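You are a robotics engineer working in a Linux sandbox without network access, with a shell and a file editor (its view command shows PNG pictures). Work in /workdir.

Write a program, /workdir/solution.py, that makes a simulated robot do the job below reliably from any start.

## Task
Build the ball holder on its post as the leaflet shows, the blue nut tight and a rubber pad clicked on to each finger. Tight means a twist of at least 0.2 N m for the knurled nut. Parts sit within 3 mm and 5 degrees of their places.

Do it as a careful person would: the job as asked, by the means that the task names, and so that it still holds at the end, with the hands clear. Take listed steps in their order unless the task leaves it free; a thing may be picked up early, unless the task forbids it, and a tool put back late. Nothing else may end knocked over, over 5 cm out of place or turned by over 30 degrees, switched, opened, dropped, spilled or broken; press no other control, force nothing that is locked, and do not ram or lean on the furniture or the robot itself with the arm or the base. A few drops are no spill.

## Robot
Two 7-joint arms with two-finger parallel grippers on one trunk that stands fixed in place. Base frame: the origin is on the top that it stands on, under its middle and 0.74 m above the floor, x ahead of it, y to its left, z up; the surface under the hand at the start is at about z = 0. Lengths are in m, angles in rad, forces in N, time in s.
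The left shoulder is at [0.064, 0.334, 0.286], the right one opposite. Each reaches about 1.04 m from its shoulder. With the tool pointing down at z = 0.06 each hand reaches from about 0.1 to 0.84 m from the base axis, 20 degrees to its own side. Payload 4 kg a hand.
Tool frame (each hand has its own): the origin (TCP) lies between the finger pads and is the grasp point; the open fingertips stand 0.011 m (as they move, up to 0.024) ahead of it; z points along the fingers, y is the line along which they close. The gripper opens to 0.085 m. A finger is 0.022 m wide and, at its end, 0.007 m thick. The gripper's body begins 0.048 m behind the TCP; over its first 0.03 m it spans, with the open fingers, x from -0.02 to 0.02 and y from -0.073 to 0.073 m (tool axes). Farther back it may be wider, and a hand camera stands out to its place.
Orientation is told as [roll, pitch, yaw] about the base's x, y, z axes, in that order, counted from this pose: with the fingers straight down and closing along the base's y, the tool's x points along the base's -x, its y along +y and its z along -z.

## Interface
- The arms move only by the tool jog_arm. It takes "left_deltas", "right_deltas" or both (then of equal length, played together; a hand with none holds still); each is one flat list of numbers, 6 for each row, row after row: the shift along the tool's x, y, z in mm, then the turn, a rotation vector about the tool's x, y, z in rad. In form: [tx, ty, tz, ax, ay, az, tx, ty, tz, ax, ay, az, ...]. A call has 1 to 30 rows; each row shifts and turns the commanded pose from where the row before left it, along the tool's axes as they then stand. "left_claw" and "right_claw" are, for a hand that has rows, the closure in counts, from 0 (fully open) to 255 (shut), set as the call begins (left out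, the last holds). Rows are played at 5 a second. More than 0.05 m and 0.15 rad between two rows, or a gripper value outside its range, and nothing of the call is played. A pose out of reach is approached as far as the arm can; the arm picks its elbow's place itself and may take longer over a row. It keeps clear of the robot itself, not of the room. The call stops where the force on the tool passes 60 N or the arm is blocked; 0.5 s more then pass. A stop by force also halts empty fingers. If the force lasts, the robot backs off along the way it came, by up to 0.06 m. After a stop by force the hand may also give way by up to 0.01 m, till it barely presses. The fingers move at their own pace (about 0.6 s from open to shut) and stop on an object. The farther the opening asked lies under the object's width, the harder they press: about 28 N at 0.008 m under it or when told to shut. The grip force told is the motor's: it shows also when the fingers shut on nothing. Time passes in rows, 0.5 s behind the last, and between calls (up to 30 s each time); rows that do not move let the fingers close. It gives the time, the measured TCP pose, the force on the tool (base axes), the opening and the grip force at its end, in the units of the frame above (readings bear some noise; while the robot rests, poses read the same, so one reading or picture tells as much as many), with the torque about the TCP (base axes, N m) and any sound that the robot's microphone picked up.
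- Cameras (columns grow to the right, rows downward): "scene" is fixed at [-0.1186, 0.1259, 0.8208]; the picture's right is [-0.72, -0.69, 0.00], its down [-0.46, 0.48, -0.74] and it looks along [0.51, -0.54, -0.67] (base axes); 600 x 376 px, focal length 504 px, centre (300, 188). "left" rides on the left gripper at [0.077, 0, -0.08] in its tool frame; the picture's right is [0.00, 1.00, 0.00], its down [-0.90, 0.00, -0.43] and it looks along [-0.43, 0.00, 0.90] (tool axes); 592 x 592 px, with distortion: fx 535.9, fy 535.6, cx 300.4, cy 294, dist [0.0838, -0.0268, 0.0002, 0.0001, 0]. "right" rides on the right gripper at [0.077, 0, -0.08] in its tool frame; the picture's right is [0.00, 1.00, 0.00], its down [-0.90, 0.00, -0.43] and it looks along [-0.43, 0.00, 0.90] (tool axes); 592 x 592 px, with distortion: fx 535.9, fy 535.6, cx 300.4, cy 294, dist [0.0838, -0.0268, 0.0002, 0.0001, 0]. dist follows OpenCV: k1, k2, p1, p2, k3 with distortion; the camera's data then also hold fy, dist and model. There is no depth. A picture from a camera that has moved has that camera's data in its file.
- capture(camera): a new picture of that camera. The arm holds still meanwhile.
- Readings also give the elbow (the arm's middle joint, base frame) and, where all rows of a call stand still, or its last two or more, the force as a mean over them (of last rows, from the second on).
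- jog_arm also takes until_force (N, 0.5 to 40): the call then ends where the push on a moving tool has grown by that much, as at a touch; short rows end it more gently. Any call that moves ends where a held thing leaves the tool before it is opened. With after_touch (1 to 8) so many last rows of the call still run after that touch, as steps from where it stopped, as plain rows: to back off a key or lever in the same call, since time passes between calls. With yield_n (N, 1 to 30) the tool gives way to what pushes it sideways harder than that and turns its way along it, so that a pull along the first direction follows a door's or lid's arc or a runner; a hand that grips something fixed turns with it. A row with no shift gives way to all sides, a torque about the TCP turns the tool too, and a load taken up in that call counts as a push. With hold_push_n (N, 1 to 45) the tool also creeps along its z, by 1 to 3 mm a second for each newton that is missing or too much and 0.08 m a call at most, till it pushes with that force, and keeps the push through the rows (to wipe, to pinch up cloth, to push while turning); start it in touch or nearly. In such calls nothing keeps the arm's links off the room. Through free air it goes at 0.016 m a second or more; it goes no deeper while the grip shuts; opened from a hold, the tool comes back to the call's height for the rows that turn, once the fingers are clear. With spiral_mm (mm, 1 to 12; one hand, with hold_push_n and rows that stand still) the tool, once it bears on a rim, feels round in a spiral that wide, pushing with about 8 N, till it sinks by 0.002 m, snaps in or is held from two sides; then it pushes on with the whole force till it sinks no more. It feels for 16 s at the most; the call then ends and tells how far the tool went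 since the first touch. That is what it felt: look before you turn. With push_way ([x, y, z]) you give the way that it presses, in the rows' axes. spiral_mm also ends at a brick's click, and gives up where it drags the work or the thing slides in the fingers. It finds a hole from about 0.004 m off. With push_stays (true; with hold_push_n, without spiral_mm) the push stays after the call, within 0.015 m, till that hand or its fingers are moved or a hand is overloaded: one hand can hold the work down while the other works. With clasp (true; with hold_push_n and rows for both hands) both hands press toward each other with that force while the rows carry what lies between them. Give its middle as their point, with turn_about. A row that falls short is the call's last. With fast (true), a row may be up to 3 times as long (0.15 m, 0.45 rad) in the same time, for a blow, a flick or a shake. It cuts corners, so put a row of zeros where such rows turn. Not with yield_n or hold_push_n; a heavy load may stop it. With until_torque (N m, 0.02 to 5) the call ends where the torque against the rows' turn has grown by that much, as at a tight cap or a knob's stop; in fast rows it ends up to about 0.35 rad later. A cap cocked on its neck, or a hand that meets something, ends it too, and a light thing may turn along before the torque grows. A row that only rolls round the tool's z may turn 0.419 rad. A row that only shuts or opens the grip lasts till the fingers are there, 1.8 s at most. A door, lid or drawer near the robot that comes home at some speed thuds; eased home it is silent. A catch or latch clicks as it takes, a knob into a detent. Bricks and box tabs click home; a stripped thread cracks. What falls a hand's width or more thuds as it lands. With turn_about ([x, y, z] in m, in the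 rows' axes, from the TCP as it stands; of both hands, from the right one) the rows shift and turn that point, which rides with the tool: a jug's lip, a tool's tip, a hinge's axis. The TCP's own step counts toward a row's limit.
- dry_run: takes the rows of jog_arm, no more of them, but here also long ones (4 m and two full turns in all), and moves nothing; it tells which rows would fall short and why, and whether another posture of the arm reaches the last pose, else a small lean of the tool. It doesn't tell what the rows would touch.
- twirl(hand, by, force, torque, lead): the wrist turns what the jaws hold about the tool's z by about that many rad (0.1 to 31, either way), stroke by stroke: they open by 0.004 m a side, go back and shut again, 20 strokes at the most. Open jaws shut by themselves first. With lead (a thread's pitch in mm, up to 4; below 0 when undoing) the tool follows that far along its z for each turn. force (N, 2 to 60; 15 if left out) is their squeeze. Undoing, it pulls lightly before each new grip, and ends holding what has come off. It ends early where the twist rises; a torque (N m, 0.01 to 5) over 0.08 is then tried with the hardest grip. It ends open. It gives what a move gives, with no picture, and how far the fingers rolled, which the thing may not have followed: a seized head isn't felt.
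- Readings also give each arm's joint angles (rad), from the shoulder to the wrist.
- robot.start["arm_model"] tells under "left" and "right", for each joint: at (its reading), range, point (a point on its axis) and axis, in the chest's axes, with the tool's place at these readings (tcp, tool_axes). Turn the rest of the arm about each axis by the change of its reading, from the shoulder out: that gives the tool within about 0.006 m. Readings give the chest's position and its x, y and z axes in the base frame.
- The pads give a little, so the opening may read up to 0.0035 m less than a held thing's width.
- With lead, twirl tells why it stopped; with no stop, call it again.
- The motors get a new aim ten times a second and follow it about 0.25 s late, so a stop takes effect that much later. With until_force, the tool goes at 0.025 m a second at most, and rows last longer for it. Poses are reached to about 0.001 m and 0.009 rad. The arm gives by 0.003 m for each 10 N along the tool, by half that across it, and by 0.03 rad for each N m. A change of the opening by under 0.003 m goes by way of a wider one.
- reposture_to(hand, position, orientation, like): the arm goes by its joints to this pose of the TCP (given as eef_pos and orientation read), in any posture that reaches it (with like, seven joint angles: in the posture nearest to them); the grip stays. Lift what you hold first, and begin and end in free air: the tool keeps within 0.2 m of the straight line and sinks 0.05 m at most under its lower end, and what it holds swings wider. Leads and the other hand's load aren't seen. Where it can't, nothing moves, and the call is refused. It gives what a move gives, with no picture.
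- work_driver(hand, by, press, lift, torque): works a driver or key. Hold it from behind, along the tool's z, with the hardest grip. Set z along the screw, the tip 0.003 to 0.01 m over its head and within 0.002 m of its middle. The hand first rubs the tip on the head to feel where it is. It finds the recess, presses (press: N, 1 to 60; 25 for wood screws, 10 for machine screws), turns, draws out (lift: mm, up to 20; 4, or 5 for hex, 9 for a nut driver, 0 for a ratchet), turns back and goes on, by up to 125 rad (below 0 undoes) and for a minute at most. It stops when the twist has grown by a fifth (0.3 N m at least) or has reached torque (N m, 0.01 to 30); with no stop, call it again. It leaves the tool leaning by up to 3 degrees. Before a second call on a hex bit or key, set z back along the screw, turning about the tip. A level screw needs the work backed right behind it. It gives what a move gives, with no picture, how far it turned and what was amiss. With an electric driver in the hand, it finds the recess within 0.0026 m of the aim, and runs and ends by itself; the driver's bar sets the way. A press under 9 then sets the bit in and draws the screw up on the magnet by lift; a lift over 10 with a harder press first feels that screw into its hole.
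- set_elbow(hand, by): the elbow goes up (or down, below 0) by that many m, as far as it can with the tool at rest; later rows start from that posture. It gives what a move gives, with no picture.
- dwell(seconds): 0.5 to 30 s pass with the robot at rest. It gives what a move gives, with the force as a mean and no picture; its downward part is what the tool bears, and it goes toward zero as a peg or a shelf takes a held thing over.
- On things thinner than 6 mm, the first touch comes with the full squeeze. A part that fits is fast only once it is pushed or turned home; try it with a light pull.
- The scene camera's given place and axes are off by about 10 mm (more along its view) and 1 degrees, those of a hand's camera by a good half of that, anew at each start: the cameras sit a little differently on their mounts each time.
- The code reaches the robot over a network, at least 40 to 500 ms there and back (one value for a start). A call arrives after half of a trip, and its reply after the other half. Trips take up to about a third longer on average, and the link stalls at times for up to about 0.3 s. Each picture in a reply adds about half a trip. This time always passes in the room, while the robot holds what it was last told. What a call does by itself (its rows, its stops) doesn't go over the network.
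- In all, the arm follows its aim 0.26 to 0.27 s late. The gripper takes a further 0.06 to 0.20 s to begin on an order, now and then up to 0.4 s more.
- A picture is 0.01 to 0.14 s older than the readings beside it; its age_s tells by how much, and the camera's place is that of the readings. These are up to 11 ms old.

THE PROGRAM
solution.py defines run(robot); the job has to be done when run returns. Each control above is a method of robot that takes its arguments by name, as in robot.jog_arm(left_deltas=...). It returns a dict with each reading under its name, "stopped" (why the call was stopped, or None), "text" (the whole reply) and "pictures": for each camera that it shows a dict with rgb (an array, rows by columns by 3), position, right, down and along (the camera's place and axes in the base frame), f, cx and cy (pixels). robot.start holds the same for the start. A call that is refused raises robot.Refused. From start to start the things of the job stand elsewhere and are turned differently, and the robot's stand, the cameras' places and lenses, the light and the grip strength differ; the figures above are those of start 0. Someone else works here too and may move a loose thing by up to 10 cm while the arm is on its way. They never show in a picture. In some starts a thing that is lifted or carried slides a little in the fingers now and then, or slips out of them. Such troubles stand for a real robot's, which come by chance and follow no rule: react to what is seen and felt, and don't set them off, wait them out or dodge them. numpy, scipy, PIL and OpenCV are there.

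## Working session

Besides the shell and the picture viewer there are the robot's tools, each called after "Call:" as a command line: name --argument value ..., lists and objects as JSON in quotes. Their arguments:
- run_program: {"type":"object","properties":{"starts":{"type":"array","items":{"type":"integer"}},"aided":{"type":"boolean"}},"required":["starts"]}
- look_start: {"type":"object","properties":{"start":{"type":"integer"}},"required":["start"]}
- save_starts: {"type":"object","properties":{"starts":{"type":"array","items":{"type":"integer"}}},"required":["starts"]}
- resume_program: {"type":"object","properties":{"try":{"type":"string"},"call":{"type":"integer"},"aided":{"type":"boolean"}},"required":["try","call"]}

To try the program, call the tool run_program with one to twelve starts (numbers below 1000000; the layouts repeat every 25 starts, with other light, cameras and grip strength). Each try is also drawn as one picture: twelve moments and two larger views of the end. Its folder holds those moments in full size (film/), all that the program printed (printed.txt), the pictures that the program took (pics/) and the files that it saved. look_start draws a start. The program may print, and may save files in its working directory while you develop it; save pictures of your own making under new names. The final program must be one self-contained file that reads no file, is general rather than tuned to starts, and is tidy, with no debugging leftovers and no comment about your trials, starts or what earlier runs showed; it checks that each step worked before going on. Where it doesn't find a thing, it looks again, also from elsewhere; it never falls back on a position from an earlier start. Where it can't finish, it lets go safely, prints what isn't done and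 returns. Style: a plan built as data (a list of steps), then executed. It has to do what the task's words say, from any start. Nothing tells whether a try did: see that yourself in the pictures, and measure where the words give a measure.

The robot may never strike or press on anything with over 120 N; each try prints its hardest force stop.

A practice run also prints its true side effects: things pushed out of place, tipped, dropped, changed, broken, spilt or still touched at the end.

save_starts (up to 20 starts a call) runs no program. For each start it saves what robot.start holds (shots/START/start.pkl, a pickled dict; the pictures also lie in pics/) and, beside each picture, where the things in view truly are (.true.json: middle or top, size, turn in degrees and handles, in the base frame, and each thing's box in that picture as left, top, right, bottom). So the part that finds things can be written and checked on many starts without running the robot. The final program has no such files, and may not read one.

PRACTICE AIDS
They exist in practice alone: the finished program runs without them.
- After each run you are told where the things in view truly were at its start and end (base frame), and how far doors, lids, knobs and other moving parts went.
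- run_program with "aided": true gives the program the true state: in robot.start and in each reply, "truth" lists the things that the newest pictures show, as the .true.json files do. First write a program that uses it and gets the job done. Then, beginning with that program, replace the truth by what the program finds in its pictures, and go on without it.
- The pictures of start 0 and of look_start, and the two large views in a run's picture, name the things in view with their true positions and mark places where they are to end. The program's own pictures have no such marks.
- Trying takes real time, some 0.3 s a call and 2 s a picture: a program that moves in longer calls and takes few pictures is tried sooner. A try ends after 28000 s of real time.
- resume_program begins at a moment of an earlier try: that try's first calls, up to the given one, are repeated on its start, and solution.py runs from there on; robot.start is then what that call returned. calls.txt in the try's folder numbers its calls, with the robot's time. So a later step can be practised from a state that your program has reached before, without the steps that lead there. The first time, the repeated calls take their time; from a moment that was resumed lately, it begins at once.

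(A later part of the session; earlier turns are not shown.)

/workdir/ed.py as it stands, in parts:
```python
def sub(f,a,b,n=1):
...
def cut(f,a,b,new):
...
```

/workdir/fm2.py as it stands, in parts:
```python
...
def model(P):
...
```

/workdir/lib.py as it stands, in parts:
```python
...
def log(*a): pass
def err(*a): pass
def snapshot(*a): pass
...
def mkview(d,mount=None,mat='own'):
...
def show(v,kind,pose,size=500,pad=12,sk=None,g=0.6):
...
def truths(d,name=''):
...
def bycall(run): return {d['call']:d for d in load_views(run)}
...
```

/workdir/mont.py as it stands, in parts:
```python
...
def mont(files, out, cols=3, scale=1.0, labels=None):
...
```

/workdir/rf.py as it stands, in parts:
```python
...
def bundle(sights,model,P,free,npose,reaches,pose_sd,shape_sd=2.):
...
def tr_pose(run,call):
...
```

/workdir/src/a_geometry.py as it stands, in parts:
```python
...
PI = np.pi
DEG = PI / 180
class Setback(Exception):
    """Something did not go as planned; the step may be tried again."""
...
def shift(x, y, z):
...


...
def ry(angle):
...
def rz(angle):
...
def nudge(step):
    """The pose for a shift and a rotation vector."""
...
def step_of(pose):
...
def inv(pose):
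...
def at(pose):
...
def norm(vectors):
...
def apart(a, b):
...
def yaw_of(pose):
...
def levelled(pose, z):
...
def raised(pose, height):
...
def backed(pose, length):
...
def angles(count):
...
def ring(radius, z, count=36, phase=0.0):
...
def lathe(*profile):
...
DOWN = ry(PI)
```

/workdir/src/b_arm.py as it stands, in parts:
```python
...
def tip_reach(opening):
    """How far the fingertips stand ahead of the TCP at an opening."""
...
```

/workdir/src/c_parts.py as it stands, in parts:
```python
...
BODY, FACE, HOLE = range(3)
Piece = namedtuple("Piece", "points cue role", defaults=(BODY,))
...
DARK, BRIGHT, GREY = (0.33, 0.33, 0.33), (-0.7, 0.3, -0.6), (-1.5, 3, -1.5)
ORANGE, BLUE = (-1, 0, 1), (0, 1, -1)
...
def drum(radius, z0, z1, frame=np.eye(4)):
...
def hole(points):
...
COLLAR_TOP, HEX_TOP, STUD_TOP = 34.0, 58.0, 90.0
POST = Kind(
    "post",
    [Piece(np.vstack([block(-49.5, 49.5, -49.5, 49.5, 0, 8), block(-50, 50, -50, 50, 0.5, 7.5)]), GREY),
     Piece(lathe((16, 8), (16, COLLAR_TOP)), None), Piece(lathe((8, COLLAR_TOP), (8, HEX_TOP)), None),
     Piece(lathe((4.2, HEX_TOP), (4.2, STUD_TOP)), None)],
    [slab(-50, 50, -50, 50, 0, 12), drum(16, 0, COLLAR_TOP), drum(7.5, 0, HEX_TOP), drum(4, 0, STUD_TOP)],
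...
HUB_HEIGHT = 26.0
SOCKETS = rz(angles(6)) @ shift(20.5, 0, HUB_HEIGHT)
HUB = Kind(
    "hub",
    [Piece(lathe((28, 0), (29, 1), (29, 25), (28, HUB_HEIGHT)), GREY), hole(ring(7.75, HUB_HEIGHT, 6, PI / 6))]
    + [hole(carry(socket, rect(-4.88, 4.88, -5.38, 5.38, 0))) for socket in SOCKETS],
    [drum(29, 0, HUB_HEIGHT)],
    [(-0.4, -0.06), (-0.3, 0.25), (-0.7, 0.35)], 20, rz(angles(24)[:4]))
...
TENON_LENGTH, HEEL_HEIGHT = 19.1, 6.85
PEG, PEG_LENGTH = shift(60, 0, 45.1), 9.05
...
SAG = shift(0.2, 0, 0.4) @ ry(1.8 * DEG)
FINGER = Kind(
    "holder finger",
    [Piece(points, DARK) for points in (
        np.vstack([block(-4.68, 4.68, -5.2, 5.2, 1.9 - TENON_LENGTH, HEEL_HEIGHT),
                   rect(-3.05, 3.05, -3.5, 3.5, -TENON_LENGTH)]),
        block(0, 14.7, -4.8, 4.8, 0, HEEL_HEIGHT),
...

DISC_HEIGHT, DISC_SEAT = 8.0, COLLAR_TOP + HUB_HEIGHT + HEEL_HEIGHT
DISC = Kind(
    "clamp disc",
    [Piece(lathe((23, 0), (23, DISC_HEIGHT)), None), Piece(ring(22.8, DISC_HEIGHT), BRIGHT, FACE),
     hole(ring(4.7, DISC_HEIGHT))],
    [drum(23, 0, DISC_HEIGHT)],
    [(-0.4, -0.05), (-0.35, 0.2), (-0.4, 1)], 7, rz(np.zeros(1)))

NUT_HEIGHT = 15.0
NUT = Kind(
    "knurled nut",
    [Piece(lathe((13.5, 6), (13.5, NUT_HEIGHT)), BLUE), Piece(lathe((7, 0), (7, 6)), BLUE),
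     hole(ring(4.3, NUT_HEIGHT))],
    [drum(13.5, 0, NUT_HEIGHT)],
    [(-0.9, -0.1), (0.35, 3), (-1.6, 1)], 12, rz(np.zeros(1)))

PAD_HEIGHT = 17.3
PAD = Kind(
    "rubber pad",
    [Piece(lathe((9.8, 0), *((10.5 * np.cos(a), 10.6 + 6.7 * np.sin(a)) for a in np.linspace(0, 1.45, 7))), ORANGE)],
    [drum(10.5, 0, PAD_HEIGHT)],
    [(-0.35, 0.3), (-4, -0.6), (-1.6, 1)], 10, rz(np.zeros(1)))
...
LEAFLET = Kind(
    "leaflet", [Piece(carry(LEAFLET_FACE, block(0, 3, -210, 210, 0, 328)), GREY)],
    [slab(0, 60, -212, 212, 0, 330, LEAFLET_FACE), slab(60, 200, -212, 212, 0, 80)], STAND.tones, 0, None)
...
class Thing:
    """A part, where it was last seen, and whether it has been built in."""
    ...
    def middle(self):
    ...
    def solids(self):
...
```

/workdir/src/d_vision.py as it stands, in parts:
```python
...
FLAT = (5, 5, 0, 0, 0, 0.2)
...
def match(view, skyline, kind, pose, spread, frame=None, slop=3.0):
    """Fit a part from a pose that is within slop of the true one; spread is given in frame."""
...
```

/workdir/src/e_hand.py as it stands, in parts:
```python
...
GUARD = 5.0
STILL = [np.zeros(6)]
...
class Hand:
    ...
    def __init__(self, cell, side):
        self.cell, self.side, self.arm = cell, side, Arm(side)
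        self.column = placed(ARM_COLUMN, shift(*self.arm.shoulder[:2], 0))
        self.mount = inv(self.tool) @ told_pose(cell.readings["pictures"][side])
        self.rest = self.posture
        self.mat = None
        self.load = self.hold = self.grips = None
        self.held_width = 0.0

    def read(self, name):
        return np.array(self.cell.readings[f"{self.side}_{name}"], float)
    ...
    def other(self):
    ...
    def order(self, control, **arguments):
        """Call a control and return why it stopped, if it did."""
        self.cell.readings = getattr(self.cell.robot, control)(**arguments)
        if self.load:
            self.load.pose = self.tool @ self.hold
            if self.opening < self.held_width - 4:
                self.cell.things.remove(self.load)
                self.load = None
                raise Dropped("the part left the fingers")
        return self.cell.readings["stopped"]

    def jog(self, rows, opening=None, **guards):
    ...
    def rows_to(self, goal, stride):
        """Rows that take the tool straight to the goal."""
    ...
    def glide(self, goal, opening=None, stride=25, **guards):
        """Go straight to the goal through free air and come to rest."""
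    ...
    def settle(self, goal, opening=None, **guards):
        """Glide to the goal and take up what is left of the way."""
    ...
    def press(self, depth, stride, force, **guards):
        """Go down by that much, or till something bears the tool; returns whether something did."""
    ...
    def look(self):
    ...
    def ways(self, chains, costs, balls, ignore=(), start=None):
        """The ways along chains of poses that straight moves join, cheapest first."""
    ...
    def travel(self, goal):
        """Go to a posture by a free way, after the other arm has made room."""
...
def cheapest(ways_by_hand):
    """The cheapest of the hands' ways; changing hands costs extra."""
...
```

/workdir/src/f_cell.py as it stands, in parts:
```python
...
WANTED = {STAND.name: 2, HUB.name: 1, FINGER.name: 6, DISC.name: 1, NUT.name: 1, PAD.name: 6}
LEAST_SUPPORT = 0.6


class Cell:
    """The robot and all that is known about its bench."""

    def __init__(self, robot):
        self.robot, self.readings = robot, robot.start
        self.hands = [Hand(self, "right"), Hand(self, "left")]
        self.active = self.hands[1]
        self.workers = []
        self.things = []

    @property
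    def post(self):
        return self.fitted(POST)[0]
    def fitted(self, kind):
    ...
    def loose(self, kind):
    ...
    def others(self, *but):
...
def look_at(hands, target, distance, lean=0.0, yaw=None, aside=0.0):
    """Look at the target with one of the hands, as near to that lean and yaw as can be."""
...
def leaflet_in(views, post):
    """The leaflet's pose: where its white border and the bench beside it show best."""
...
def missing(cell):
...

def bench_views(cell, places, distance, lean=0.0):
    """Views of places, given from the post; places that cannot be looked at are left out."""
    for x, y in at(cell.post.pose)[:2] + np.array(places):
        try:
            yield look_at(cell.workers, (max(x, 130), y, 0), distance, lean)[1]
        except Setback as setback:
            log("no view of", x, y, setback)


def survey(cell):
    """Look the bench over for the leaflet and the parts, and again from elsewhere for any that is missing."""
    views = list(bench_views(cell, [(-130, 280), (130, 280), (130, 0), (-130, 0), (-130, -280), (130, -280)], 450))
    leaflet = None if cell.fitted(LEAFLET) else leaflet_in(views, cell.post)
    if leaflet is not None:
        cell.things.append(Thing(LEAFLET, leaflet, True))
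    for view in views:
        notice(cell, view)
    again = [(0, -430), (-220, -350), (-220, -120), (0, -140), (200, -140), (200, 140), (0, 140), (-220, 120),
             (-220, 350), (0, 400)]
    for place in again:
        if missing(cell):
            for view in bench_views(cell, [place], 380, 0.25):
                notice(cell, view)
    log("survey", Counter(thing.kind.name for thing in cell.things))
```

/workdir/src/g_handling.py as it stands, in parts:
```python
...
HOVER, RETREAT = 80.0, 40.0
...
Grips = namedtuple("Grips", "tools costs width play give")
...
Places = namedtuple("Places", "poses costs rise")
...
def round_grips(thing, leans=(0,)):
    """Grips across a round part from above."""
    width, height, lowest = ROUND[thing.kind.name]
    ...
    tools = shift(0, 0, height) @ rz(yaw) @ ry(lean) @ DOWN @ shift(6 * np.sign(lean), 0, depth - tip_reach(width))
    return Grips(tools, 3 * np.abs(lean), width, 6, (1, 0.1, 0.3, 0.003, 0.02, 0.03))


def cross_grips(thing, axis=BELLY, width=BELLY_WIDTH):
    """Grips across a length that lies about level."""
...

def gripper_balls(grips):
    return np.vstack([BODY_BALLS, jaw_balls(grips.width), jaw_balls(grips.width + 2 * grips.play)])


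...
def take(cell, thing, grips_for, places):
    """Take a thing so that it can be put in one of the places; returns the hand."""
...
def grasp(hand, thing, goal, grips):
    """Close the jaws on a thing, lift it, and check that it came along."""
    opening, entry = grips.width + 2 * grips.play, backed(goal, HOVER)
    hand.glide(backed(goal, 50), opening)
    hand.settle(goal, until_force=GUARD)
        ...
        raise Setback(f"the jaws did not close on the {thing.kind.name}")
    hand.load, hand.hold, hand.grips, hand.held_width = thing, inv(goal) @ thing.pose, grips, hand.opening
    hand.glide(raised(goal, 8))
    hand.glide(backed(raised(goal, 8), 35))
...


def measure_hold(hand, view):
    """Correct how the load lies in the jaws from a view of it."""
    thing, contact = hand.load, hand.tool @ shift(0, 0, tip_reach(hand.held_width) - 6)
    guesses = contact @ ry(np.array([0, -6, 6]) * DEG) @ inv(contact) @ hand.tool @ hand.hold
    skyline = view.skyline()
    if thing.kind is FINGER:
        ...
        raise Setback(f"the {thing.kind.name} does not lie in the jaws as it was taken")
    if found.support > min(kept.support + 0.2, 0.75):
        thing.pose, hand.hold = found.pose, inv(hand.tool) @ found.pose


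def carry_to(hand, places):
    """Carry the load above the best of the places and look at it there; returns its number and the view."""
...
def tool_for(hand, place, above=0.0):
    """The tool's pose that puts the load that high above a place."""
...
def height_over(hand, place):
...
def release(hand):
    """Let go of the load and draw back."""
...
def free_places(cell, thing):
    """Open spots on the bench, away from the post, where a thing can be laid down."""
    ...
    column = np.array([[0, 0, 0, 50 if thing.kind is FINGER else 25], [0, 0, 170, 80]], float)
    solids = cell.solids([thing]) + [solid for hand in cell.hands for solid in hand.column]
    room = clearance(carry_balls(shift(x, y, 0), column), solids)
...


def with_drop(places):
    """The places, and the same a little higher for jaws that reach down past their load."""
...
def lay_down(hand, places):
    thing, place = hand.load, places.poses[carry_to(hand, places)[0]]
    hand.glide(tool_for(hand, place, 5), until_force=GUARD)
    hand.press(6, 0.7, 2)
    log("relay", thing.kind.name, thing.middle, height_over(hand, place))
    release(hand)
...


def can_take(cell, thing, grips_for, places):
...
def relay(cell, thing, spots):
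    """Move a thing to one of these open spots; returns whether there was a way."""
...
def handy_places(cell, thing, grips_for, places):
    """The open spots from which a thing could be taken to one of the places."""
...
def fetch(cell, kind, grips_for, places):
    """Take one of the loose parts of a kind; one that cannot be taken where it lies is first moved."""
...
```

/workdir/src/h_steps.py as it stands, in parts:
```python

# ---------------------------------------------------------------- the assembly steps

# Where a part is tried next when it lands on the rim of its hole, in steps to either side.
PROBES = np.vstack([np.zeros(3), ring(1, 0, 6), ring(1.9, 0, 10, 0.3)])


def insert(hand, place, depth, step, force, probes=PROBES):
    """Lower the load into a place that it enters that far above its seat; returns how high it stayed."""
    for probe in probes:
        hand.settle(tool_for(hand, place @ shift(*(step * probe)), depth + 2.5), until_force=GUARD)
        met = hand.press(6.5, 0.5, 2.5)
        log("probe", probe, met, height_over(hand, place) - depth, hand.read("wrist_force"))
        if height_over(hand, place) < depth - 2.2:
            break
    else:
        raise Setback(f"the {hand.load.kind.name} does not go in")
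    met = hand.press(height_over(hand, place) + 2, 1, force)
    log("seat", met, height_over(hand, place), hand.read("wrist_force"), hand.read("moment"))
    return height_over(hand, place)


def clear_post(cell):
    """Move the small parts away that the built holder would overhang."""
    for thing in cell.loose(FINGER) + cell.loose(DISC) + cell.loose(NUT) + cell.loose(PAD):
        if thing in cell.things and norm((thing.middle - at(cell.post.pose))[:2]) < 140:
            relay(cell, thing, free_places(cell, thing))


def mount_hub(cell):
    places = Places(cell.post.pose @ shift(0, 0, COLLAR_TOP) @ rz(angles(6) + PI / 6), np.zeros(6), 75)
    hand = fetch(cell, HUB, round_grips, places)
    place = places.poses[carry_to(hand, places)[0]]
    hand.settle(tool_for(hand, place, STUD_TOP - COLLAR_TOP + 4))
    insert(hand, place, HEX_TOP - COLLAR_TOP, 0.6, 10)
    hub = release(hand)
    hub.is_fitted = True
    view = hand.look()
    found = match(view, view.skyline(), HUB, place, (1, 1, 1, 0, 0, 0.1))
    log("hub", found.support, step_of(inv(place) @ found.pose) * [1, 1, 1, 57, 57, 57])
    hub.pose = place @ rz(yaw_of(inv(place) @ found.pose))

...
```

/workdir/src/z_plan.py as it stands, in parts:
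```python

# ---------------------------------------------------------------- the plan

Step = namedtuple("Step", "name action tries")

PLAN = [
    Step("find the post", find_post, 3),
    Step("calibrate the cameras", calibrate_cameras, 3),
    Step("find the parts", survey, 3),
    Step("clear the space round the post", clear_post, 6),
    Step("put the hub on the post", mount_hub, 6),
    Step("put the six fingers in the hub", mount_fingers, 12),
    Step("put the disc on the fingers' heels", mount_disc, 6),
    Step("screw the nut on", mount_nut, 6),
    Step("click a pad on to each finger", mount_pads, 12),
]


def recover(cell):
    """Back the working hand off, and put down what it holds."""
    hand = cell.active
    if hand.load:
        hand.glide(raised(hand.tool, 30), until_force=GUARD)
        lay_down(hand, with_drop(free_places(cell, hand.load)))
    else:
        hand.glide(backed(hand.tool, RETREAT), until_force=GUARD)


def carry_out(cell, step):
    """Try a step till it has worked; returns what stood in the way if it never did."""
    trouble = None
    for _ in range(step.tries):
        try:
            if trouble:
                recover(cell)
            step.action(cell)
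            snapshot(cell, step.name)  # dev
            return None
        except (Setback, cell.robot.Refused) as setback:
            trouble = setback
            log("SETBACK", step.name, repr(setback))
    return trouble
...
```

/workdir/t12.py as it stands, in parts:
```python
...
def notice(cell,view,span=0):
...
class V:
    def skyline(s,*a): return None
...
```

```bash
cd /workdir; grep -n "disc\|nut" runs/017_start7/log.txt | cut -c1-200 | head -14; grep -n "hub" runs/012_start7/log.txt | cut -c1-200
```

```text
24:[481 831] take clamp disc right [ 436.46 -361.53    3.5 ] 211.41 [ 0.11 -0.38  0.    0.    0.   -0.1 ] 4.58 3 E[-0.5  0.5  0.   0.   0. ]
25:[486 840] grasp clamp disc 45.00 [-0.5  0.2 -0.3]
26:[489 842] hold clamp disc 0.50 0.66 0.82 [ 0.8   0.34 -0.45  0.09 -0.95  0.44] E[ 0.4  0.6 -0.1  0.   0.2] E[-0.4  0.5  0.3  0.   0.9]
27:[493 846] hold clamp disc 0.67 0.85 0.81 [ 1.07  0.31 -0.89  0.21 -0.66  1.44] E[ 0.1  1.  -0.4  0.   0. ] E[-0.2 -0.   0.4  0.   0.7]
32:[505 869] disc E[ 0.1 -0.1 -1.2  0.   0. ]
33:[505 869] == snapshot put the disc on the fingers' heels
34:[511 881] take knurled nut left [  74.98 -170.82    6.  ] 208.06 [0.02 0.16 0.   0.   0.   0.01] 2.71 18 E[-0.   0.2 -0.5  0.   0. ]
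35:[516 889] grasp knurled nut 28.10 [0.3 0.1 0.2]
36:[519 891] hold knurled nut 0.67 0.90 0.79 [ 0.36 -0.16 -0.78 -0.08 -1.77 -0.3 ] E[-0.4  0.8 -0.4  0.   0.2] E[-0.6  1.1  0.3  0.   1.9]
37:[523 896] hold knurled nut 0.97 0.97 0.80 [ 0.09  0.02 -0.1  -0.02  0.11 -0.13] E[-0.5  0.6  0.6  0.  -1.8] E[-0.5  0.7  0.7  0.  -1.8]
39:[527 900] nut near E[-1.1  0.   0.9  0.  -1.7]
40:[527 900] == snapshot nut near
41:[528 904] nut on True -2.53
45:[535 1113] == snapshot screw the nut on
22:[140 236] take hub left [426.92 -25.76  10.  ] 209.63 [0.27 0.04 0.   0.   0.   0.  ] 2.22
23:[145 244] grasp hub 57.90 [ 0.6 -0.6  2.7]
24:[151 249] hold hub 0.87 0.87 [ 0.99 -0.12 -0.19 -0.29  0.09  0.06]
28:[161 268] hub 0.74 [-0.15  0.57  1.    0.    0.   -0.11]
29:[161 268] == snapshot mount_hub
```

View /workdir/view/a.png

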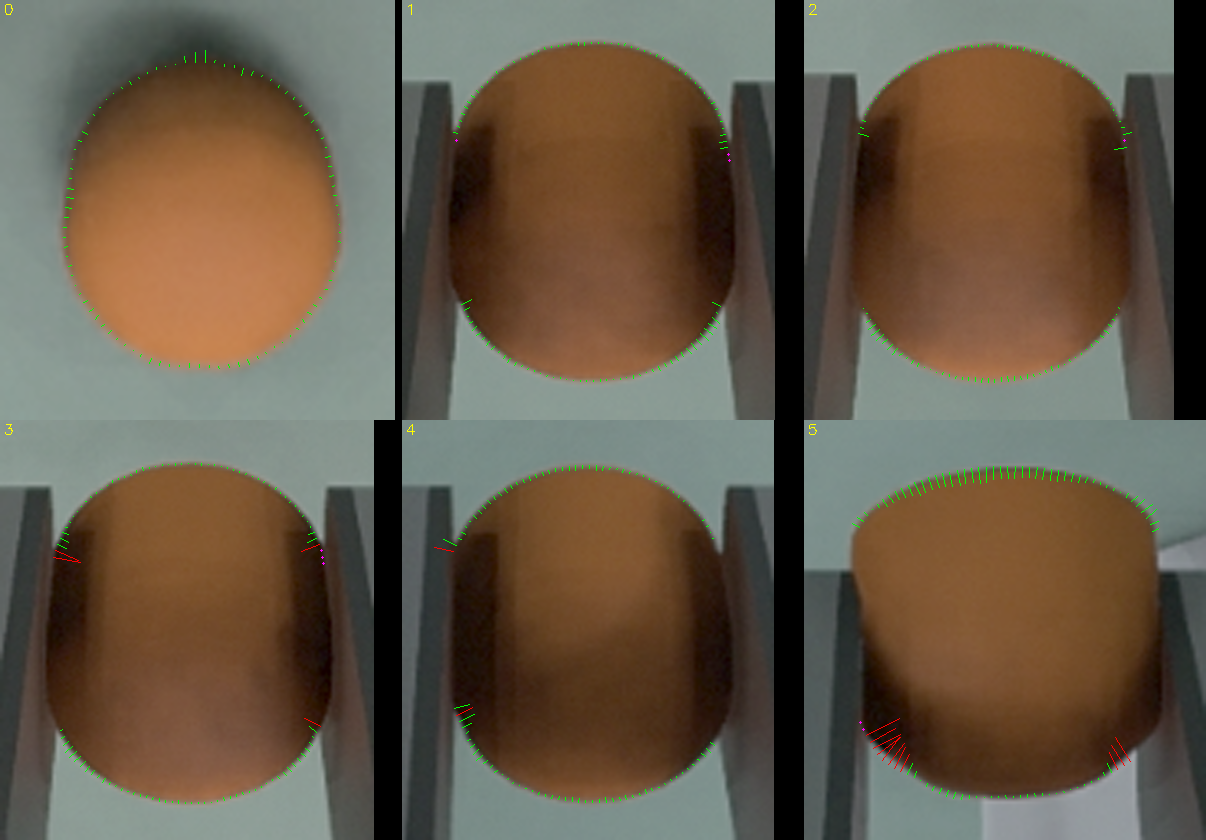

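```bash
cd /workdir; cat > t20.py <<'E'
from rf import *
def go(run,name,kind,trip,model,P0,fix=('bias',),tn=None):
    D=bycall(run); S=[]
    for i,(a,g,hs) in enumerate(trip):
        v=mkview(D[a]); t=min(truths(D[a],name),key=lambda t:norm(np.array(t['centre'])*1000-at(D[a]['tool'])))
        p=shift(*(np.array(t['centre'][:2])*1000),0); p=match(v,v.skyline(),kind,p,FLAT).pose
        S.append((v,v.skyline(),i,lambda s,p=p:p@nudge(s),np.array([.15,.15,.1,0,0,0])))
        G=D[hs[0]]['tool'].copy(); G[:3,3]=tr_pose(run,g); hold=inv(G)@p; hold[1,3]=0
        for h in hs:
            w=mkview(D[h]); T=D[h]['tool']
            S.append((w,w.skyline(),i,lambda s,q=T@hold:q@nudge(s),np.array([.3,.3,.2,0.01,0.01,0])))
    Q,ps,x=bundle(S,model,P0,[k for k in P0 if k not in fix],len(trip),(8,6,4,3,2.5,2.5),[1,1,0,0,0,0],1.)
    print({k:round(float(v),2) for k,v in Q.items()}); print((x*[1,1,1,57,57,57])[-3:])
    return [show(S[i][0],model(Q),ps[i],400,g=0.6) for i in range(len(S))]
def pad(P): return PAD._replace(pieces=[Piece(lathe((P['r']-P['c'],0),(P['r'],P['c']),(P['r'],P['h']),(P['r1'],P['h']+1),(P['r2'],16),(P['r3'],17),(1,17.4)),ORANGE)])
A=go('017_start7','pad',PAD,[(539,544,[547]),(567,572,[575]),(595,600,[603]),(619,624,[627]),(641,646,[649]),(664,669,[672,676])],pad,dict(r=10.4,c=.7,h=13.5,r1=9.6,r2=7,r3=4))
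def nut(P): return NUT._replace(pieces=[Piece(lathe((P['r'],P['z0']),(P['r'],P['h']-P['c']),(P['r']-P['c'],P['h'])),BLUE),Piece(lathe((P['b'],0),(P['b'],P['z0'])),BLUE),hole(ring(P['hr'],P['h']))])
B=go('017_start7','nut',NUT,[(511,516,[519,523])],nut,dict(r=13.5,z0=6,h=15,c=.5,b=7,hr=4.6),fix=('h',))
def disc(P): return DISC._replace(pieces=[Piece(lathe((23,0),(23,8)),None),Piece(ring(P['r'],P['h']),BRIGHT,FACE),hole(ring(P['hr'],P['h']))])
C=go('017_start7','disc',DISC,[(481,486,[489,493])],disc,dict(r=22.8,h=8,hr=4.9))
mont([A[1],A[-2],A[-1]]+B+C,'view/a.png',3,1)
E
rm -f view/*.png; python t20.py
```

```text
med [0.3  0.37 0.31 0.32 0.31 0.29 0.33 0.18 0.29 0.22 0.6  0.46 0.46]
{'r': 10.21, 'c': 0.59, 'h': 13.1, 'r1': 9.5, 'r2': 7.29, 'r3': 4.0}
[[ 0.02  0.15 -0.09  0.    0.    0.  ]
 [-0.05 -0.32  0.27  0.29 -0.05  0.  ]
 [-0.04 -0.32  0.3   0.22 -0.02  0.  ]]
med [0.25 0.32 0.29]
{'r': 13.59, 'z0': 5.95, 'h': 15.0, 'c': -0.25, 'b': 7.0, 'hr': 4.35}
[[ 0.03  0.07 -0.02  0.    0.    0.  ]
 [-0.06 -0.14  0.08 -0.26 -0.15  0.  ]
 [-0.05 -0.14  0.08 -0.26 -0.12  0.  ]]
med [0.15 0.25 0.16]
{'r': 23.0, 'h': 8.02, 'hr': 5.24}
[[ 0.09 -0.04 -0.    0.    0.    0.  ]
 [-0.2   0.09  0.02 -0.07 -0.07  0.  ]
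 [-0.15  0.06 -0.01 -0.23 -0.15  0.  ]]
```

View /workdir/view/a.png

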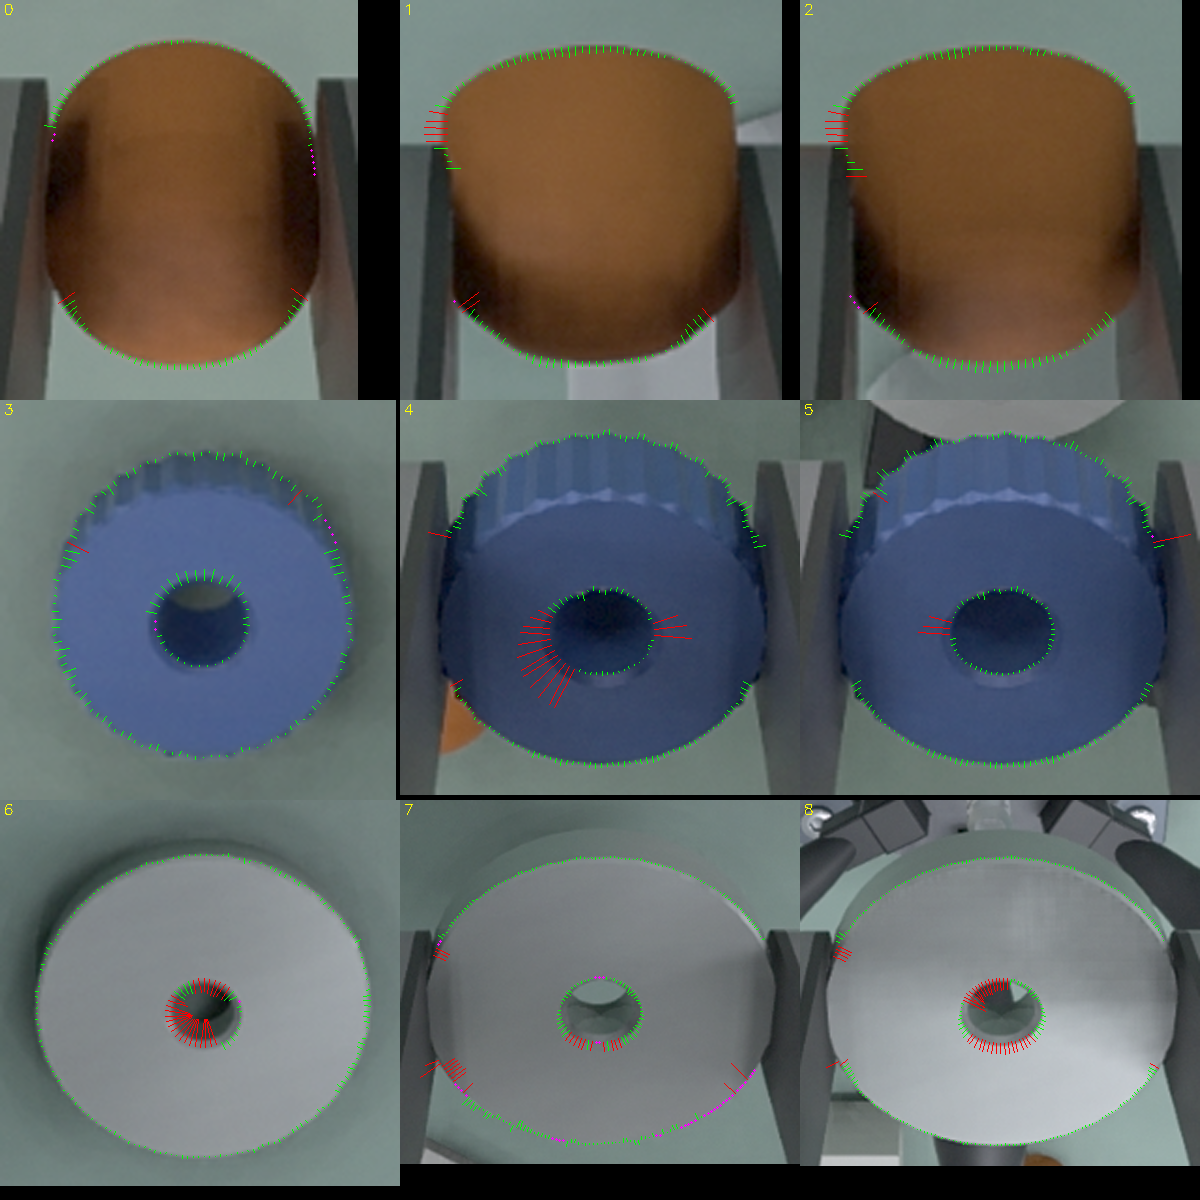

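```bash
cd /workdir; cat > e1.py <<'E'
from ed import *
sub('src/c_parts.py','''DISC_HEIGHT, DISC_SEAT = 8.0, COLLAR_TOP + HUB_HEIGHT + HEEL_HEIGHT''','''DISC_HEIGHT, DISC_SEAT = 8.0, 67.7''')
sub('src/c_parts.py','''Piece(ring(22.8, DISC_HEIGHT), BRIGHT, FACE),
     hole(ring(4.7, DISC_HEIGHT))],''','''Piece(ring(23, DISC_HEIGHT), BRIGHT, FACE),
     hole(ring(5.2, DISC_HEIGHT))],''')
sub('src/c_parts.py','''NUT_HEIGHT = 15.0''','''NUT_HEIGHT, NUT_SEAT = 15.0, DISC_SEAT + DISC_HEIGHT''')
sub('src/c_parts.py','''lathe((13.5, 6), (13.5, NUT_HEIGHT))''','''lathe((13.6, 6), (13.6, NUT_HEIGHT))''')
sub('src/c_parts.py','''ring(4.3, NUT_HEIGHT)''','''ring(4.35, NUT_HEIGHT)''')
sub('src/c_parts.py','''PAD_HEIGHT = 17.3''','''PAD_HEIGHT = 17.4''')
sub('src/c_parts.py','''    [Piece(lathe((9.8, 0), *((10.5 * np.cos(a), 10.6 + 6.7 * np.sin(a)) for a in np.linspace(0, 1.45, 7))), ORANGE)],''',
'''    [Piece(lathe((9.7, 0), (10.4, 1), (10.4, 11), (10, 13), (8.95, 15), (6.3, 16.5), (3, PAD_HEIGHT)), ORANGE)],''')

sub('src/e_hand.py','''        self.held_width = 0.0
''','''        self.held_width = 0.0
        self.has_heard_snap = False
''')
sub('src/e_hand.py','''        if self.load:
            self.load.pose = self.tool @ self.hold
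''','''        self.has_heard_snap |= "snap" in self.cell.readings["text"]
        if self.load:
            self.load.pose = self.tool @ self.hold
''')

cut('src/f_cell.py','def bench_views(',None,'''def bench_views(cell, places, distance, lean=0.0):
    """Views of places, given from the post; places that cannot be looked at are left out."""
    for x, y in at(cell.post.pose)[:2] + np.array(places):
        try:
            yield look_at(cell.workers, (max(x, 130), y, 0), distance, lean)[1]
        except Setback as setback:
            log("no view of", x, y, setback)
            continue


def search(cell, places, distance, lean=0.0):
    """Look at one place after another as long as a part is missing."""
    for place in places:
        for view in bench_views(cell, [place], distance, lean) if missing(cell) else ():
            notice(cell, view)


def survey(cell):
    """Look the bench over for the leaflet and the parts, and again from elsewhere for any that is missing."""
    views = list(bench_views(cell, OVERVIEW, 450))
    leaflet = None if cell.fitted(LEAFLET) else leaflet_in(views, cell.post)
    if leaflet is not None:
        cell.things.append(Thing(LEAFLET, leaflet, True))
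    for view in views:
        notice(cell, view)
    search(cell, SECOND_LOOKS, 380, 0.25)
    log("survey", Counter(thing.kind.name for thing in cell.things))


def confirm(hand, thing):
    """See that a part sits where it was built in, if need be from elsewhere, and note how it sits."""
    cell, view = hand.cell, hand.look()
    for lean in (0.25, 0.5, None):
        above = [other for other in cell.others(thing) if other.kind is not POST and other.middle[2] > thing.middle[2] - 5]
        found = match(view, view.skyline(above), thing.kind, thing.pose, SEAT_PLAY[thing.kind.name], thing.pose)
        log("confirm", thing.kind.name, found.support, found.seen, step_of(inv(thing.pose) @ found.pose) * [1, 1, 1, 57, 57, 57], err(Thing(thing.kind, found.pose)))
        if found.support > 0.4 and found.seen > 0.35:
            return found.pose
        if lean:
            _, view = look_at(cell.workers, thing.middle, 200, lean)
    cell.things.remove(thing)
    raise Setback(f"the {thing.kind.name} does not sit in its place")
''')
sub('src/f_cell.py','''LEAST_SUPPORT = 0.6
''','''LEAST_SUPPORT = 0.6
OVERVIEW = [(-130, 280), (130, 280), (130, 0), (-130, 0), (-130, -280), (130, -280)]
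SECOND_LOOKS = [(0, -430), (-220, -350), (-220, -120), (0, -140), (200, -140), (200, 140), (0, 140), (-220, 120),
                (-220, 350), (0, 400)]
# How far a part that is built in may be shifted and turned from where it was last known.
SEAT_PLAY = {HUB.name: (0.3, 0.3, 1, 0, 0, 0.05), FINGER.name: (0.3, 0.3, 1, 0.01, 0.02, 0.04),
             DISC.name: (0.5, 0.5, 2, 0, 0, 0), NUT.name: (0.2, 0.2, 5, 0, 0, 0), PAD.name: (1, 1, 1, 0, 0, 0)}
''')

sub('src/g_handling.py','''(1, 0.1, 0.3, 0.003, 0.02, 0.03))''','''(2, 0.3, 2, 0.005, 0.03, 0.03))''')
sub('src/g_handling.py','''    opening, entry = grips.width + 2 * grips.play, backed(goal, HOVER)
''','''    opening = grips.width + 2 * grips.play
''')
sub('src/g_handling.py','''    hand.load, hand.hold, hand.grips, hand.held_width = thing, inv(goal) @ thing.pose, grips, hand.opening
''','''    off_centre = (inv(hand.tool) @ contact_of(goal, grips.width))[1, 3]
    hand.load, hand.hold = thing, shift(0, -off_centre, 0) @ inv(hand.tool) @ thing.pose
    hand.grips, hand.held_width = grips, hand.opening
''')
sub('src/g_handling.py','''def gripper_balls(grips):''','''def contact_of(tool, opening):
    return tool @ shift(0, 0, tip_reach(opening) - 6)


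def gripper_balls(grips):''')
sub('src/g_handling.py','''    thing, contact = hand.load, hand.tool @ shift(0, 0, tip_reach(hand.held_width) - 6)
    guesses = contact @ ry(np.array([0, -6, 6]) * DEG) @ inv(contact) @ hand.tool @ hand.hold
''','''    thing, contact = hand.load, contact_of(hand.tool, hand.held_width)
    guesses = np.array([*(contact @ ry(np.array([0, -6, 6]) * DEG) @ inv(contact) @ thing.pose), raised(thing.pose, -5)])
''')
sub('src/g_handling.py','''    if found.support > min(kept.support + 0.2, 0.75):
''','''    if found.support > (min(kept.support + 0.2, 0.75) if thing.kind is FINGER else kept.support + 0.12):
''')
sub('src/g_handling.py','''    thing, place = hand.load, places.poses[carry_to(hand, places)[0]]
    hand.glide(tool_for(hand, place, 5), until_force=GUARD)
    hand.press(6, 0.7, 2)
''','''    """Put the load down on the bench; a spot where it meets something is shunned from then on."""
    thing, place = hand.load, places.poses[carry_to(hand, places)[0]]
    if hand.jog(hand.rows_to(tool_for(hand, place, 5), 25) + STILL, until_force=GUARD):
        hand.cell.blocked.append(drum(10, 0, 20, levelled(shift(*thing.middle), 0)))
        raise Setback("something lies where the part was to be put down")
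    hand.press(6, 0.7, 2)
''')
sub('src/g_handling.py','''    solids = cell.solids([thing]) + [solid for hand in cell.hands for solid in hand.column]''','''    solids = cell.solids([thing]) + cell.blocked + [solid for hand in cell.hands for solid in hand.column]''')
sub('src/f_cell.py','''        self.things = []

''','''        self.things = []
        self.blocked = []

''')
open('/workdir/src/h_steps.py','w').write('''

# ---------------------------------------------------------------- the assembly steps

# Where a part is tried in turn when it lands on the rim of its hole.
PROBES = np.vstack([np.zeros(3), ring(1, 0, 6), ring(1.9, 0, 10, 0.3)])
HUB_PROBES = np.vstack([shift(*PROBES[:7].T), rz(np.array([4, -4, 9, -9, 14, -14, 19, -19, 24, -24, 30]) * DEG)])
NUT_START, NUT_TORQUE, THREAD_PITCH = STUD_TOP - 2.5, 0.35, 1.25


def around(place, step):
    return place @ shift(*(step * PROBES.T))


def insert(hand, probes, depth, force):
    """Lower the load into a seat that it enters that far above; returns the probe at which it went home."""
    name = hand.load.kind.name
    for number, place in enumerate(probes):
        hand.settle(tool_for(hand, place, depth + 2.5), until_force=GUARD)
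        if number % 4 == 1:
            measure_hold(hand, hand.look())
            hand.settle(tool_for(hand, place, depth + 2.5), until_force=GUARD)
        hand.press(6.5, 0.5, 2.5)
        log("probe", number, height_over(hand, place) - depth, hand.read("wrist_force"))
        if height_over(hand, place) < depth - 2.2:
            for _ in range(2):
                hand.press(height_over(hand, place) + 7, 1, force)
                log("seat", hand.cell.readings["stopped"] and 1, height_over(hand, place), hand.read("wrist_force"), hand.read("moment"), hand.has_heard_snap)
                if height_over(hand, place) < 2:
                    return place
            hand.glide(tool_for(hand, place, depth + 2.5), stride=5, until_force=20)
    raise Setback(f"the {name} does not go in")


def leave_in(hand, place):
    """Let go of the load in its place; returns it once it is seen to have stayed there."""
    thing = hand.load
    thing.is_fitted, thing.pose = True, place
    release(hand)
    confirm(hand, thing)
    return thing


def clear_post(cell):
    """Move the small parts away that the built holder would overhang."""
    def in_the_way():
        return [thing for kind in (FINGER, DISC, NUT, PAD) for thing in cell.loose(kind)
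                if norm((thing.middle - at(cell.post.pose))[:2]) < 140]

    while any(relay(cell, thing, free_places(cell, thing)) for thing in in_the_way()):
        log("cleared")
        continue


def mount_hub(cell):
    places = Places(cell.post.pose @ shift(0, 0, COLLAR_TOP) @ rz(angles(6) + PI / 6), np.zeros(6), 75)
    hand = fetch(cell, HUB, round_grips, places)
    place = places.poses[carry_to(hand, places)[0]]
    hand.settle(tool_for(hand, place, STUD_TOP - COLLAR_TOP + 4))
    probe = insert(hand, place @ HUB_PROBES, HEX_TOP - COLLAR_TOP, 10)
    hub = leave_in(hand, shift(*at(place)) @ rz(yaw_of(probe)))
    hub.pose = shift(*at(place)) @ rz(yaw_of(confirm(hand, hub)))


def heel_grips(finger):
    tools = shift(7, 0, 1) @ rz(np.array([PI, 0])) @ DOWN @ shift(0, 0, -tip_reach(10))
    return Grips(tools, np.array([0, 1]), 10, 2, (1, 0.1, 0.5, 0.005, 0.02, 0.01))


def socket_grips(finger):
    """Grips across the belly; those that stand steeply over the upright finger are the better ones."""
    grips = cross_grips(finger)
    steepness = -grips.tools[:, 2, 2]
    return grips._replace(costs=grips.costs + np.where(steepness > 0, 4 * (1 - steepness), np.inf))


def socket_places(cell):
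    sockets = [socket for socket in cell.fitted(HUB)[0].pose @ SOCKETS
               if all(apart(socket, finger.pose) > 15 for finger in cell.fitted(FINGER))]
    return Places(np.array(sockets), np.zeros(len(sockets)), 50)


def plug_in(hand, places):
    """Put the finger that the hand holds in one of the sockets."""
    number, view = carry_to(hand, places)
    place = places.poses[number]
    hub = hand.cell.fitted(HUB)[0]  # dev
    found = match(view, view.skyline(hand.cell.fitted(FINGER) + [hand.load]), HUB, hub.pose, (0.5, 0.5, 0, 0, 0, 0.04), hub.pose, 1.5)  # dev
    log("hub seen", found.support, found.seen, step_of(inv(place) @ found.pose @ inv(hub.pose) @ place) * [1, 1, 1, 57, 57, 57], err(Thing(HUB, found.pose)))
    hand.settle(tool_for(hand, place, TENON_LENGTH + 6))
    insert(hand, around(place, 2.0), TENON_LENGTH, 5)
    leave_in(hand, place @ SAG)


def vacate_socket(cell):
    """Move a finger on by its heel, from a socket that the next finger can be brought to."""
    places = socket_places(cell)
    for finger in cell.fitted(FINGER):
        cell.things.remove(finger)
        socket = Places((finger.pose @ inv(SAG))[None], np.zeros(1), places.rise)
        is_useful = any(np.isfinite(handy_places(cell, thing, socket_grips, socket).costs).any()
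                        for thing in cell.loose(FINGER))
        cell.things.append(finger)
        if is_useful and can_take(cell, finger, heel_grips, places):
            return plug_in(take(cell, finger, heel_grips, places), places)
    raise Setback("no socket can be reached")


def mount_finger(cell):
    try:
        hand = fetch(cell, FINGER, socket_grips, socket_places(cell))
    except OutOfReach:
        vacate_socket(cell)
        hand = fetch(cell, FINGER, socket_grips, socket_places(cell))
    plug_in(hand, socket_places(cell))


def stud_places(cell, height):
    return Places(levelled(cell.post.pose, height) @ rz(angles(24)), np.zeros(24), 130 - height)


def mount_disc(cell):
    places = stud_places(cell, DISC_SEAT)
    hand = fetch(cell, DISC, round_grips, places)
    place = places.poses[carry_to(hand, places)[0]]
    insert(hand, around(place, 0.9), STUD_TOP - DISC_SEAT, 10)
    leave_in(hand, place)


def twirl(hand):
    """Give the nut some turns; returns whether its twist rose to the torque asked for."""
    stopped = hand.order("twirl", hand=hand.side, by=20, torque=NUT_TORQUE, lead=THREAD_PITCH)
    log("twirl", stopped, at(hand.tool), [k for k in hand.cell.readings if not k.startswith(("left", "right"))])
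    hand.glide(backed(hand.tool, RETREAT), until_force=GUARD)
    return "torque" in (stopped or "")


def start_nut(cell):
    """Set the nut on the stud and turn it on to the thread."""
    places = stud_places(cell, NUT_START)
    hand = fetch(cell, NUT, round_grips, places)
    place = places.poses[carry_to(hand, places)[0]]
    insert(hand, around(place, 0.9), 3.4, 3)
    nut, hand.load = hand.load, None
    nut.is_fitted, nut.pose = True, raised(place, -4)
    twirl(hand)


def tighten_nut(cell):
    """Turn the nut till it is down on the disc and tight."""
    if not cell.fitted(NUT):
        start_nut(cell)
    nut, is_tight = cell.fitted(NUT)[0], False
    grips = round_grips(nut)
    for _ in range(7):
        nut.pose = levelled(nut.pose, max(confirm(cell.active, nut)[2, 3], NUT_SEAT))
        if is_tight and nut.pose[2, 3] < NUT_SEAT + 2:
            return
        tools = nut.pose @ grips.tools
        way = cheapest(hand.ways([backed(tools, RETREAT), tools], grips.costs, gripper_balls(grips), [nut, cell.post])
                       for hand in cell.workers)
        way.hand.travel(way.posture)
        way.hand.jog(STILL, grips.width + 2 * grips.play)
        way.hand.settle(tools[way.number], until_force=GUARD)
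        is_tight = twirl(way.hand)
        nut.pose = levelled(nut.pose, max(nut.pose[2, 3] - 3, NUT_SEAT))
    raise Setback("the nut does not come tight on the disc")


def mount_pad(cell):
    bare = [finger for finger in cell.fitted(FINGER)
            if all(apart(finger.pose @ PEG, pad.pose) > 15 for pad in cell.fitted(PAD))]
    poses = np.array([shift(*at(finger.pose @ PEG)) @ rz(angles(12)) for finger in bare]).reshape(-1, 4, 4)
    places = Places(poses, np.zeros(len(poses)), 35)
    hand = fetch(cell, PAD, round_grips, places)
    number, view = carry_to(hand, places)
    finger = bare[number // 12]
    found = match(view, view.skyline([hand.load]), FINGER, finger.pose, SEAT_PLAY[FINGER.name], finger.pose)
    log("peg", found.support, found.seen, step_of(inv(finger.pose) @ found.pose) * [1, 1, 1, 57, 57, 57], err(Thing(FINGER, found.pose)))
    if found.support > 0.5:
        finger.pose = found.pose
    place = shift(*at(finger.pose @ PEG)) @ rz(yaw_of(poses[number]))
    hand.has_heard_snap = False
    insert(hand, around(place, 1.0), PEG_LENGTH, 15)
    for force in (22, 30):
        if not hand.has_heard_snap:
            hand.press(12, 1, force)
            log("again", height_over(hand, place), hand.has_heard_snap)
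    if not hand.has_heard_snap:
        raise Setback("the pad does not click on")
    leave_in(hand, place)


def inspect(cell, kind):
    """Look down on the holder and see that each part of a kind is in its place."""
    hand, _ = look_at(cell.workers, at(raised(cell.post.pose, 90)), 230)
    for thing in cell.fitted(kind):
        pose = confirm(cell.active, thing)
        if kind is FINGER:
            thing.pose = pose


def build_in(kind, mount, cell):
    """Mount the parts of a kind one by one till all are seen in their places."""
    while len(cell.fitted(kind)) < WANTED[kind.name]:
        mount(cell)
        snapshot(cell, kind.name)  # dev
    inspect(cell, kind)


def stand_clear(cell):
    hand = cell.active
    hand.travel(hand.rest)
''')
open('/workdir/src/z_plan.py','w').write('''

# ---------------------------------------------------------------- the plan

Step = namedtuple("Step", "name action tries")

PLAN = [
    Step("find the post", find_post, 3),
    Step("calibrate the cameras", calibrate_cameras, 3),
    Step("find the parts", survey, 3),
    Step("clear the space round the post", clear_post, 8),
    Step("put the hub on the post", partial(build_in, HUB, mount_hub), 8),
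    Step("put the six fingers in the hub", partial(build_in, FINGER, mount_finger), 16),
    Step("put the disc on the fingers' heels", partial(build_in, DISC, mount_disc), 8),
    Step("screw the nut tight", tighten_nut, 8),
    Step("see that the fingers are clamped in their places", partial(inspect, kind=FINGER), 1),
    Step("click a pad on to each finger", partial(build_in, PAD, mount_pad), 16),
    Step("take the hands away", stand_clear, 3),
]


def recover(cell):
    """Back the working hand off, put down what it holds, and look for what has gone missing."""
    hand = cell.active
    here = (at(hand.tool) - at(cell.post.pose))[:2] if cell.workers else None
    if hand.load:
        hand.glide(raised(hand.tool, 30), until_force=20)
        lay_down(hand, with_drop(free_places(cell, hand.load)))
    else:
        hand.glide(backed(hand.tool, RETREAT), until_force=GUARD)
    if cell.fitted(LEAFLET):
        search(cell, [here] + OVERVIEW, 420)


def carry_out(cell, step):
    """Try a step till it has worked; returns what stood in the way if it never did."""
    trouble = None
    for _ in range(step.tries):
        try:
            if trouble:
                recover(cell)
            step.action(cell)
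            snapshot(cell, step.name)  # dev
            return None
        except (Setback, cell.robot.Refused) as setback:
            trouble = setback
            log("SETBACK", step.name, repr(setback))
    return trouble


def run(robot):
    cv2.setNumThreads(1)
    cell = Cell(robot)
    for number, step in enumerate(PLAN):
        trouble = carry_out(cell, step)
        if trouble:
            print(f"Stopped, as {trouble}. Not done: {'; '.join(step.name for step in PLAN[number:])}.")
            return
    print("The ball holder is built.")
''')
E
python e1.py; grep -n "def take" -A22 src/g_handling.py | head -5; cat t12.py; cat fake.py | head -60
```

```text
81:def take(cell, thing, grips_for, places):
82-    """Take a thing so that it can be put in one of the places; returns the hand."""
83-    looked = None
84-    for _ in range(5):
85-        grips = grips_for(thing)
# kinematic dry run of the whole plan, without vision
from t11 import *
import lib
EV=[]
def look(self): return None
Hand.look=look
def notice(cell,view,span=0):
    for t in cell.things: t.seen_from=1
lib.notice=notice; lib.measure_hold=lambda *a:None
def jog(self,rows,opening=None,**g):
    r=self.cell.robot; r.r=dict(r.r); T=self.tool
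    for row in rows: T=T@nudge(row)
    q=self.arm.solve(T,self.posture[2:3]); q=q[np.nan_to_num(effort(self.posture,q),nan=9).argmin()]
    assert slack(q)>0,q
    r.r[self.side+'_eef_pos']=at(T)/1000; r.r[self.side+'_orientation']=Rotation.from_matrix((T@DOWN)[:3,:3]).as_euler('xyz'); r.r[self.side+'_joint angles']=q
    if opening is not None: r.r[self.side+'_width']=(opening or W[0])/1000
    r.t+=len(rows)*0.2+0.7
    return self.order('jog_arm')
Hand.jog=jog; W=[0]
_g=lib.grasp
def grasp(hand,thing,goal,grips):
    W[0]=grips.width; _g(hand,thing,goal,grips); EV.append('%s:%s%d/%d'%(hand.side[0],thing.kind.name[-3:],grips.width,tilt_of(goal@DOWN)/DEG))
lib.grasp=grasp
def insert(hand,place,*a): hand.glide(tool_for(hand,place)); EV.append('>%d '%(tilt_of(hand.tool@DOWN)/DEG)); return 0
lib.insert=insert
lib.match=lambda view,sk,kind,pose,*a,**k: Match(pose,1,1)
class V:
    def skyline(s,*a): return None
Hand.look=lambda s:V()
if __name__=='__main__':
  for n in map(int,sys.argv[1:]):
    cell=world(n); t0=time.time(); EV.clear()
    try:
        for step in [clear_post,mount_hub,mount_fingers]: step(cell); EV.append('| ')
    except Setback as e: print('FAIL',step.__name__,repr(e))
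    print(n,'cpu %.0f sim %.0f'%(time.time()-t0,cell.robot.t),''.join(EV))
from lib import *
def record(*a): pass
class Fake:
    """kinematic stand-in without pictures"""
    class Refused(Exception): pass
    def __init__(s,n):
        s.start=pickle.load(open(f'shots/{n}/start.pkl','rb')); s.r=dict(s.start); s.t=0; s.n=0
    def capture(s,camera): return s.start
    def reposture_to(s,hand,position,orientation,like):
        s.t+=0.6+np.abs(np.array(like)-s.r[hand+'_joint angles']).max()/0.33; s.n+=1
        s.r=dict(s.r); s.r.update({hand+'_eef_pos':position,hand+'_orientation':orientation,hand+'_joint angles':like,'stopped':None}); return s.r
    def jog_arm(s,**k): s.r['stopped']=None; return s.r
```

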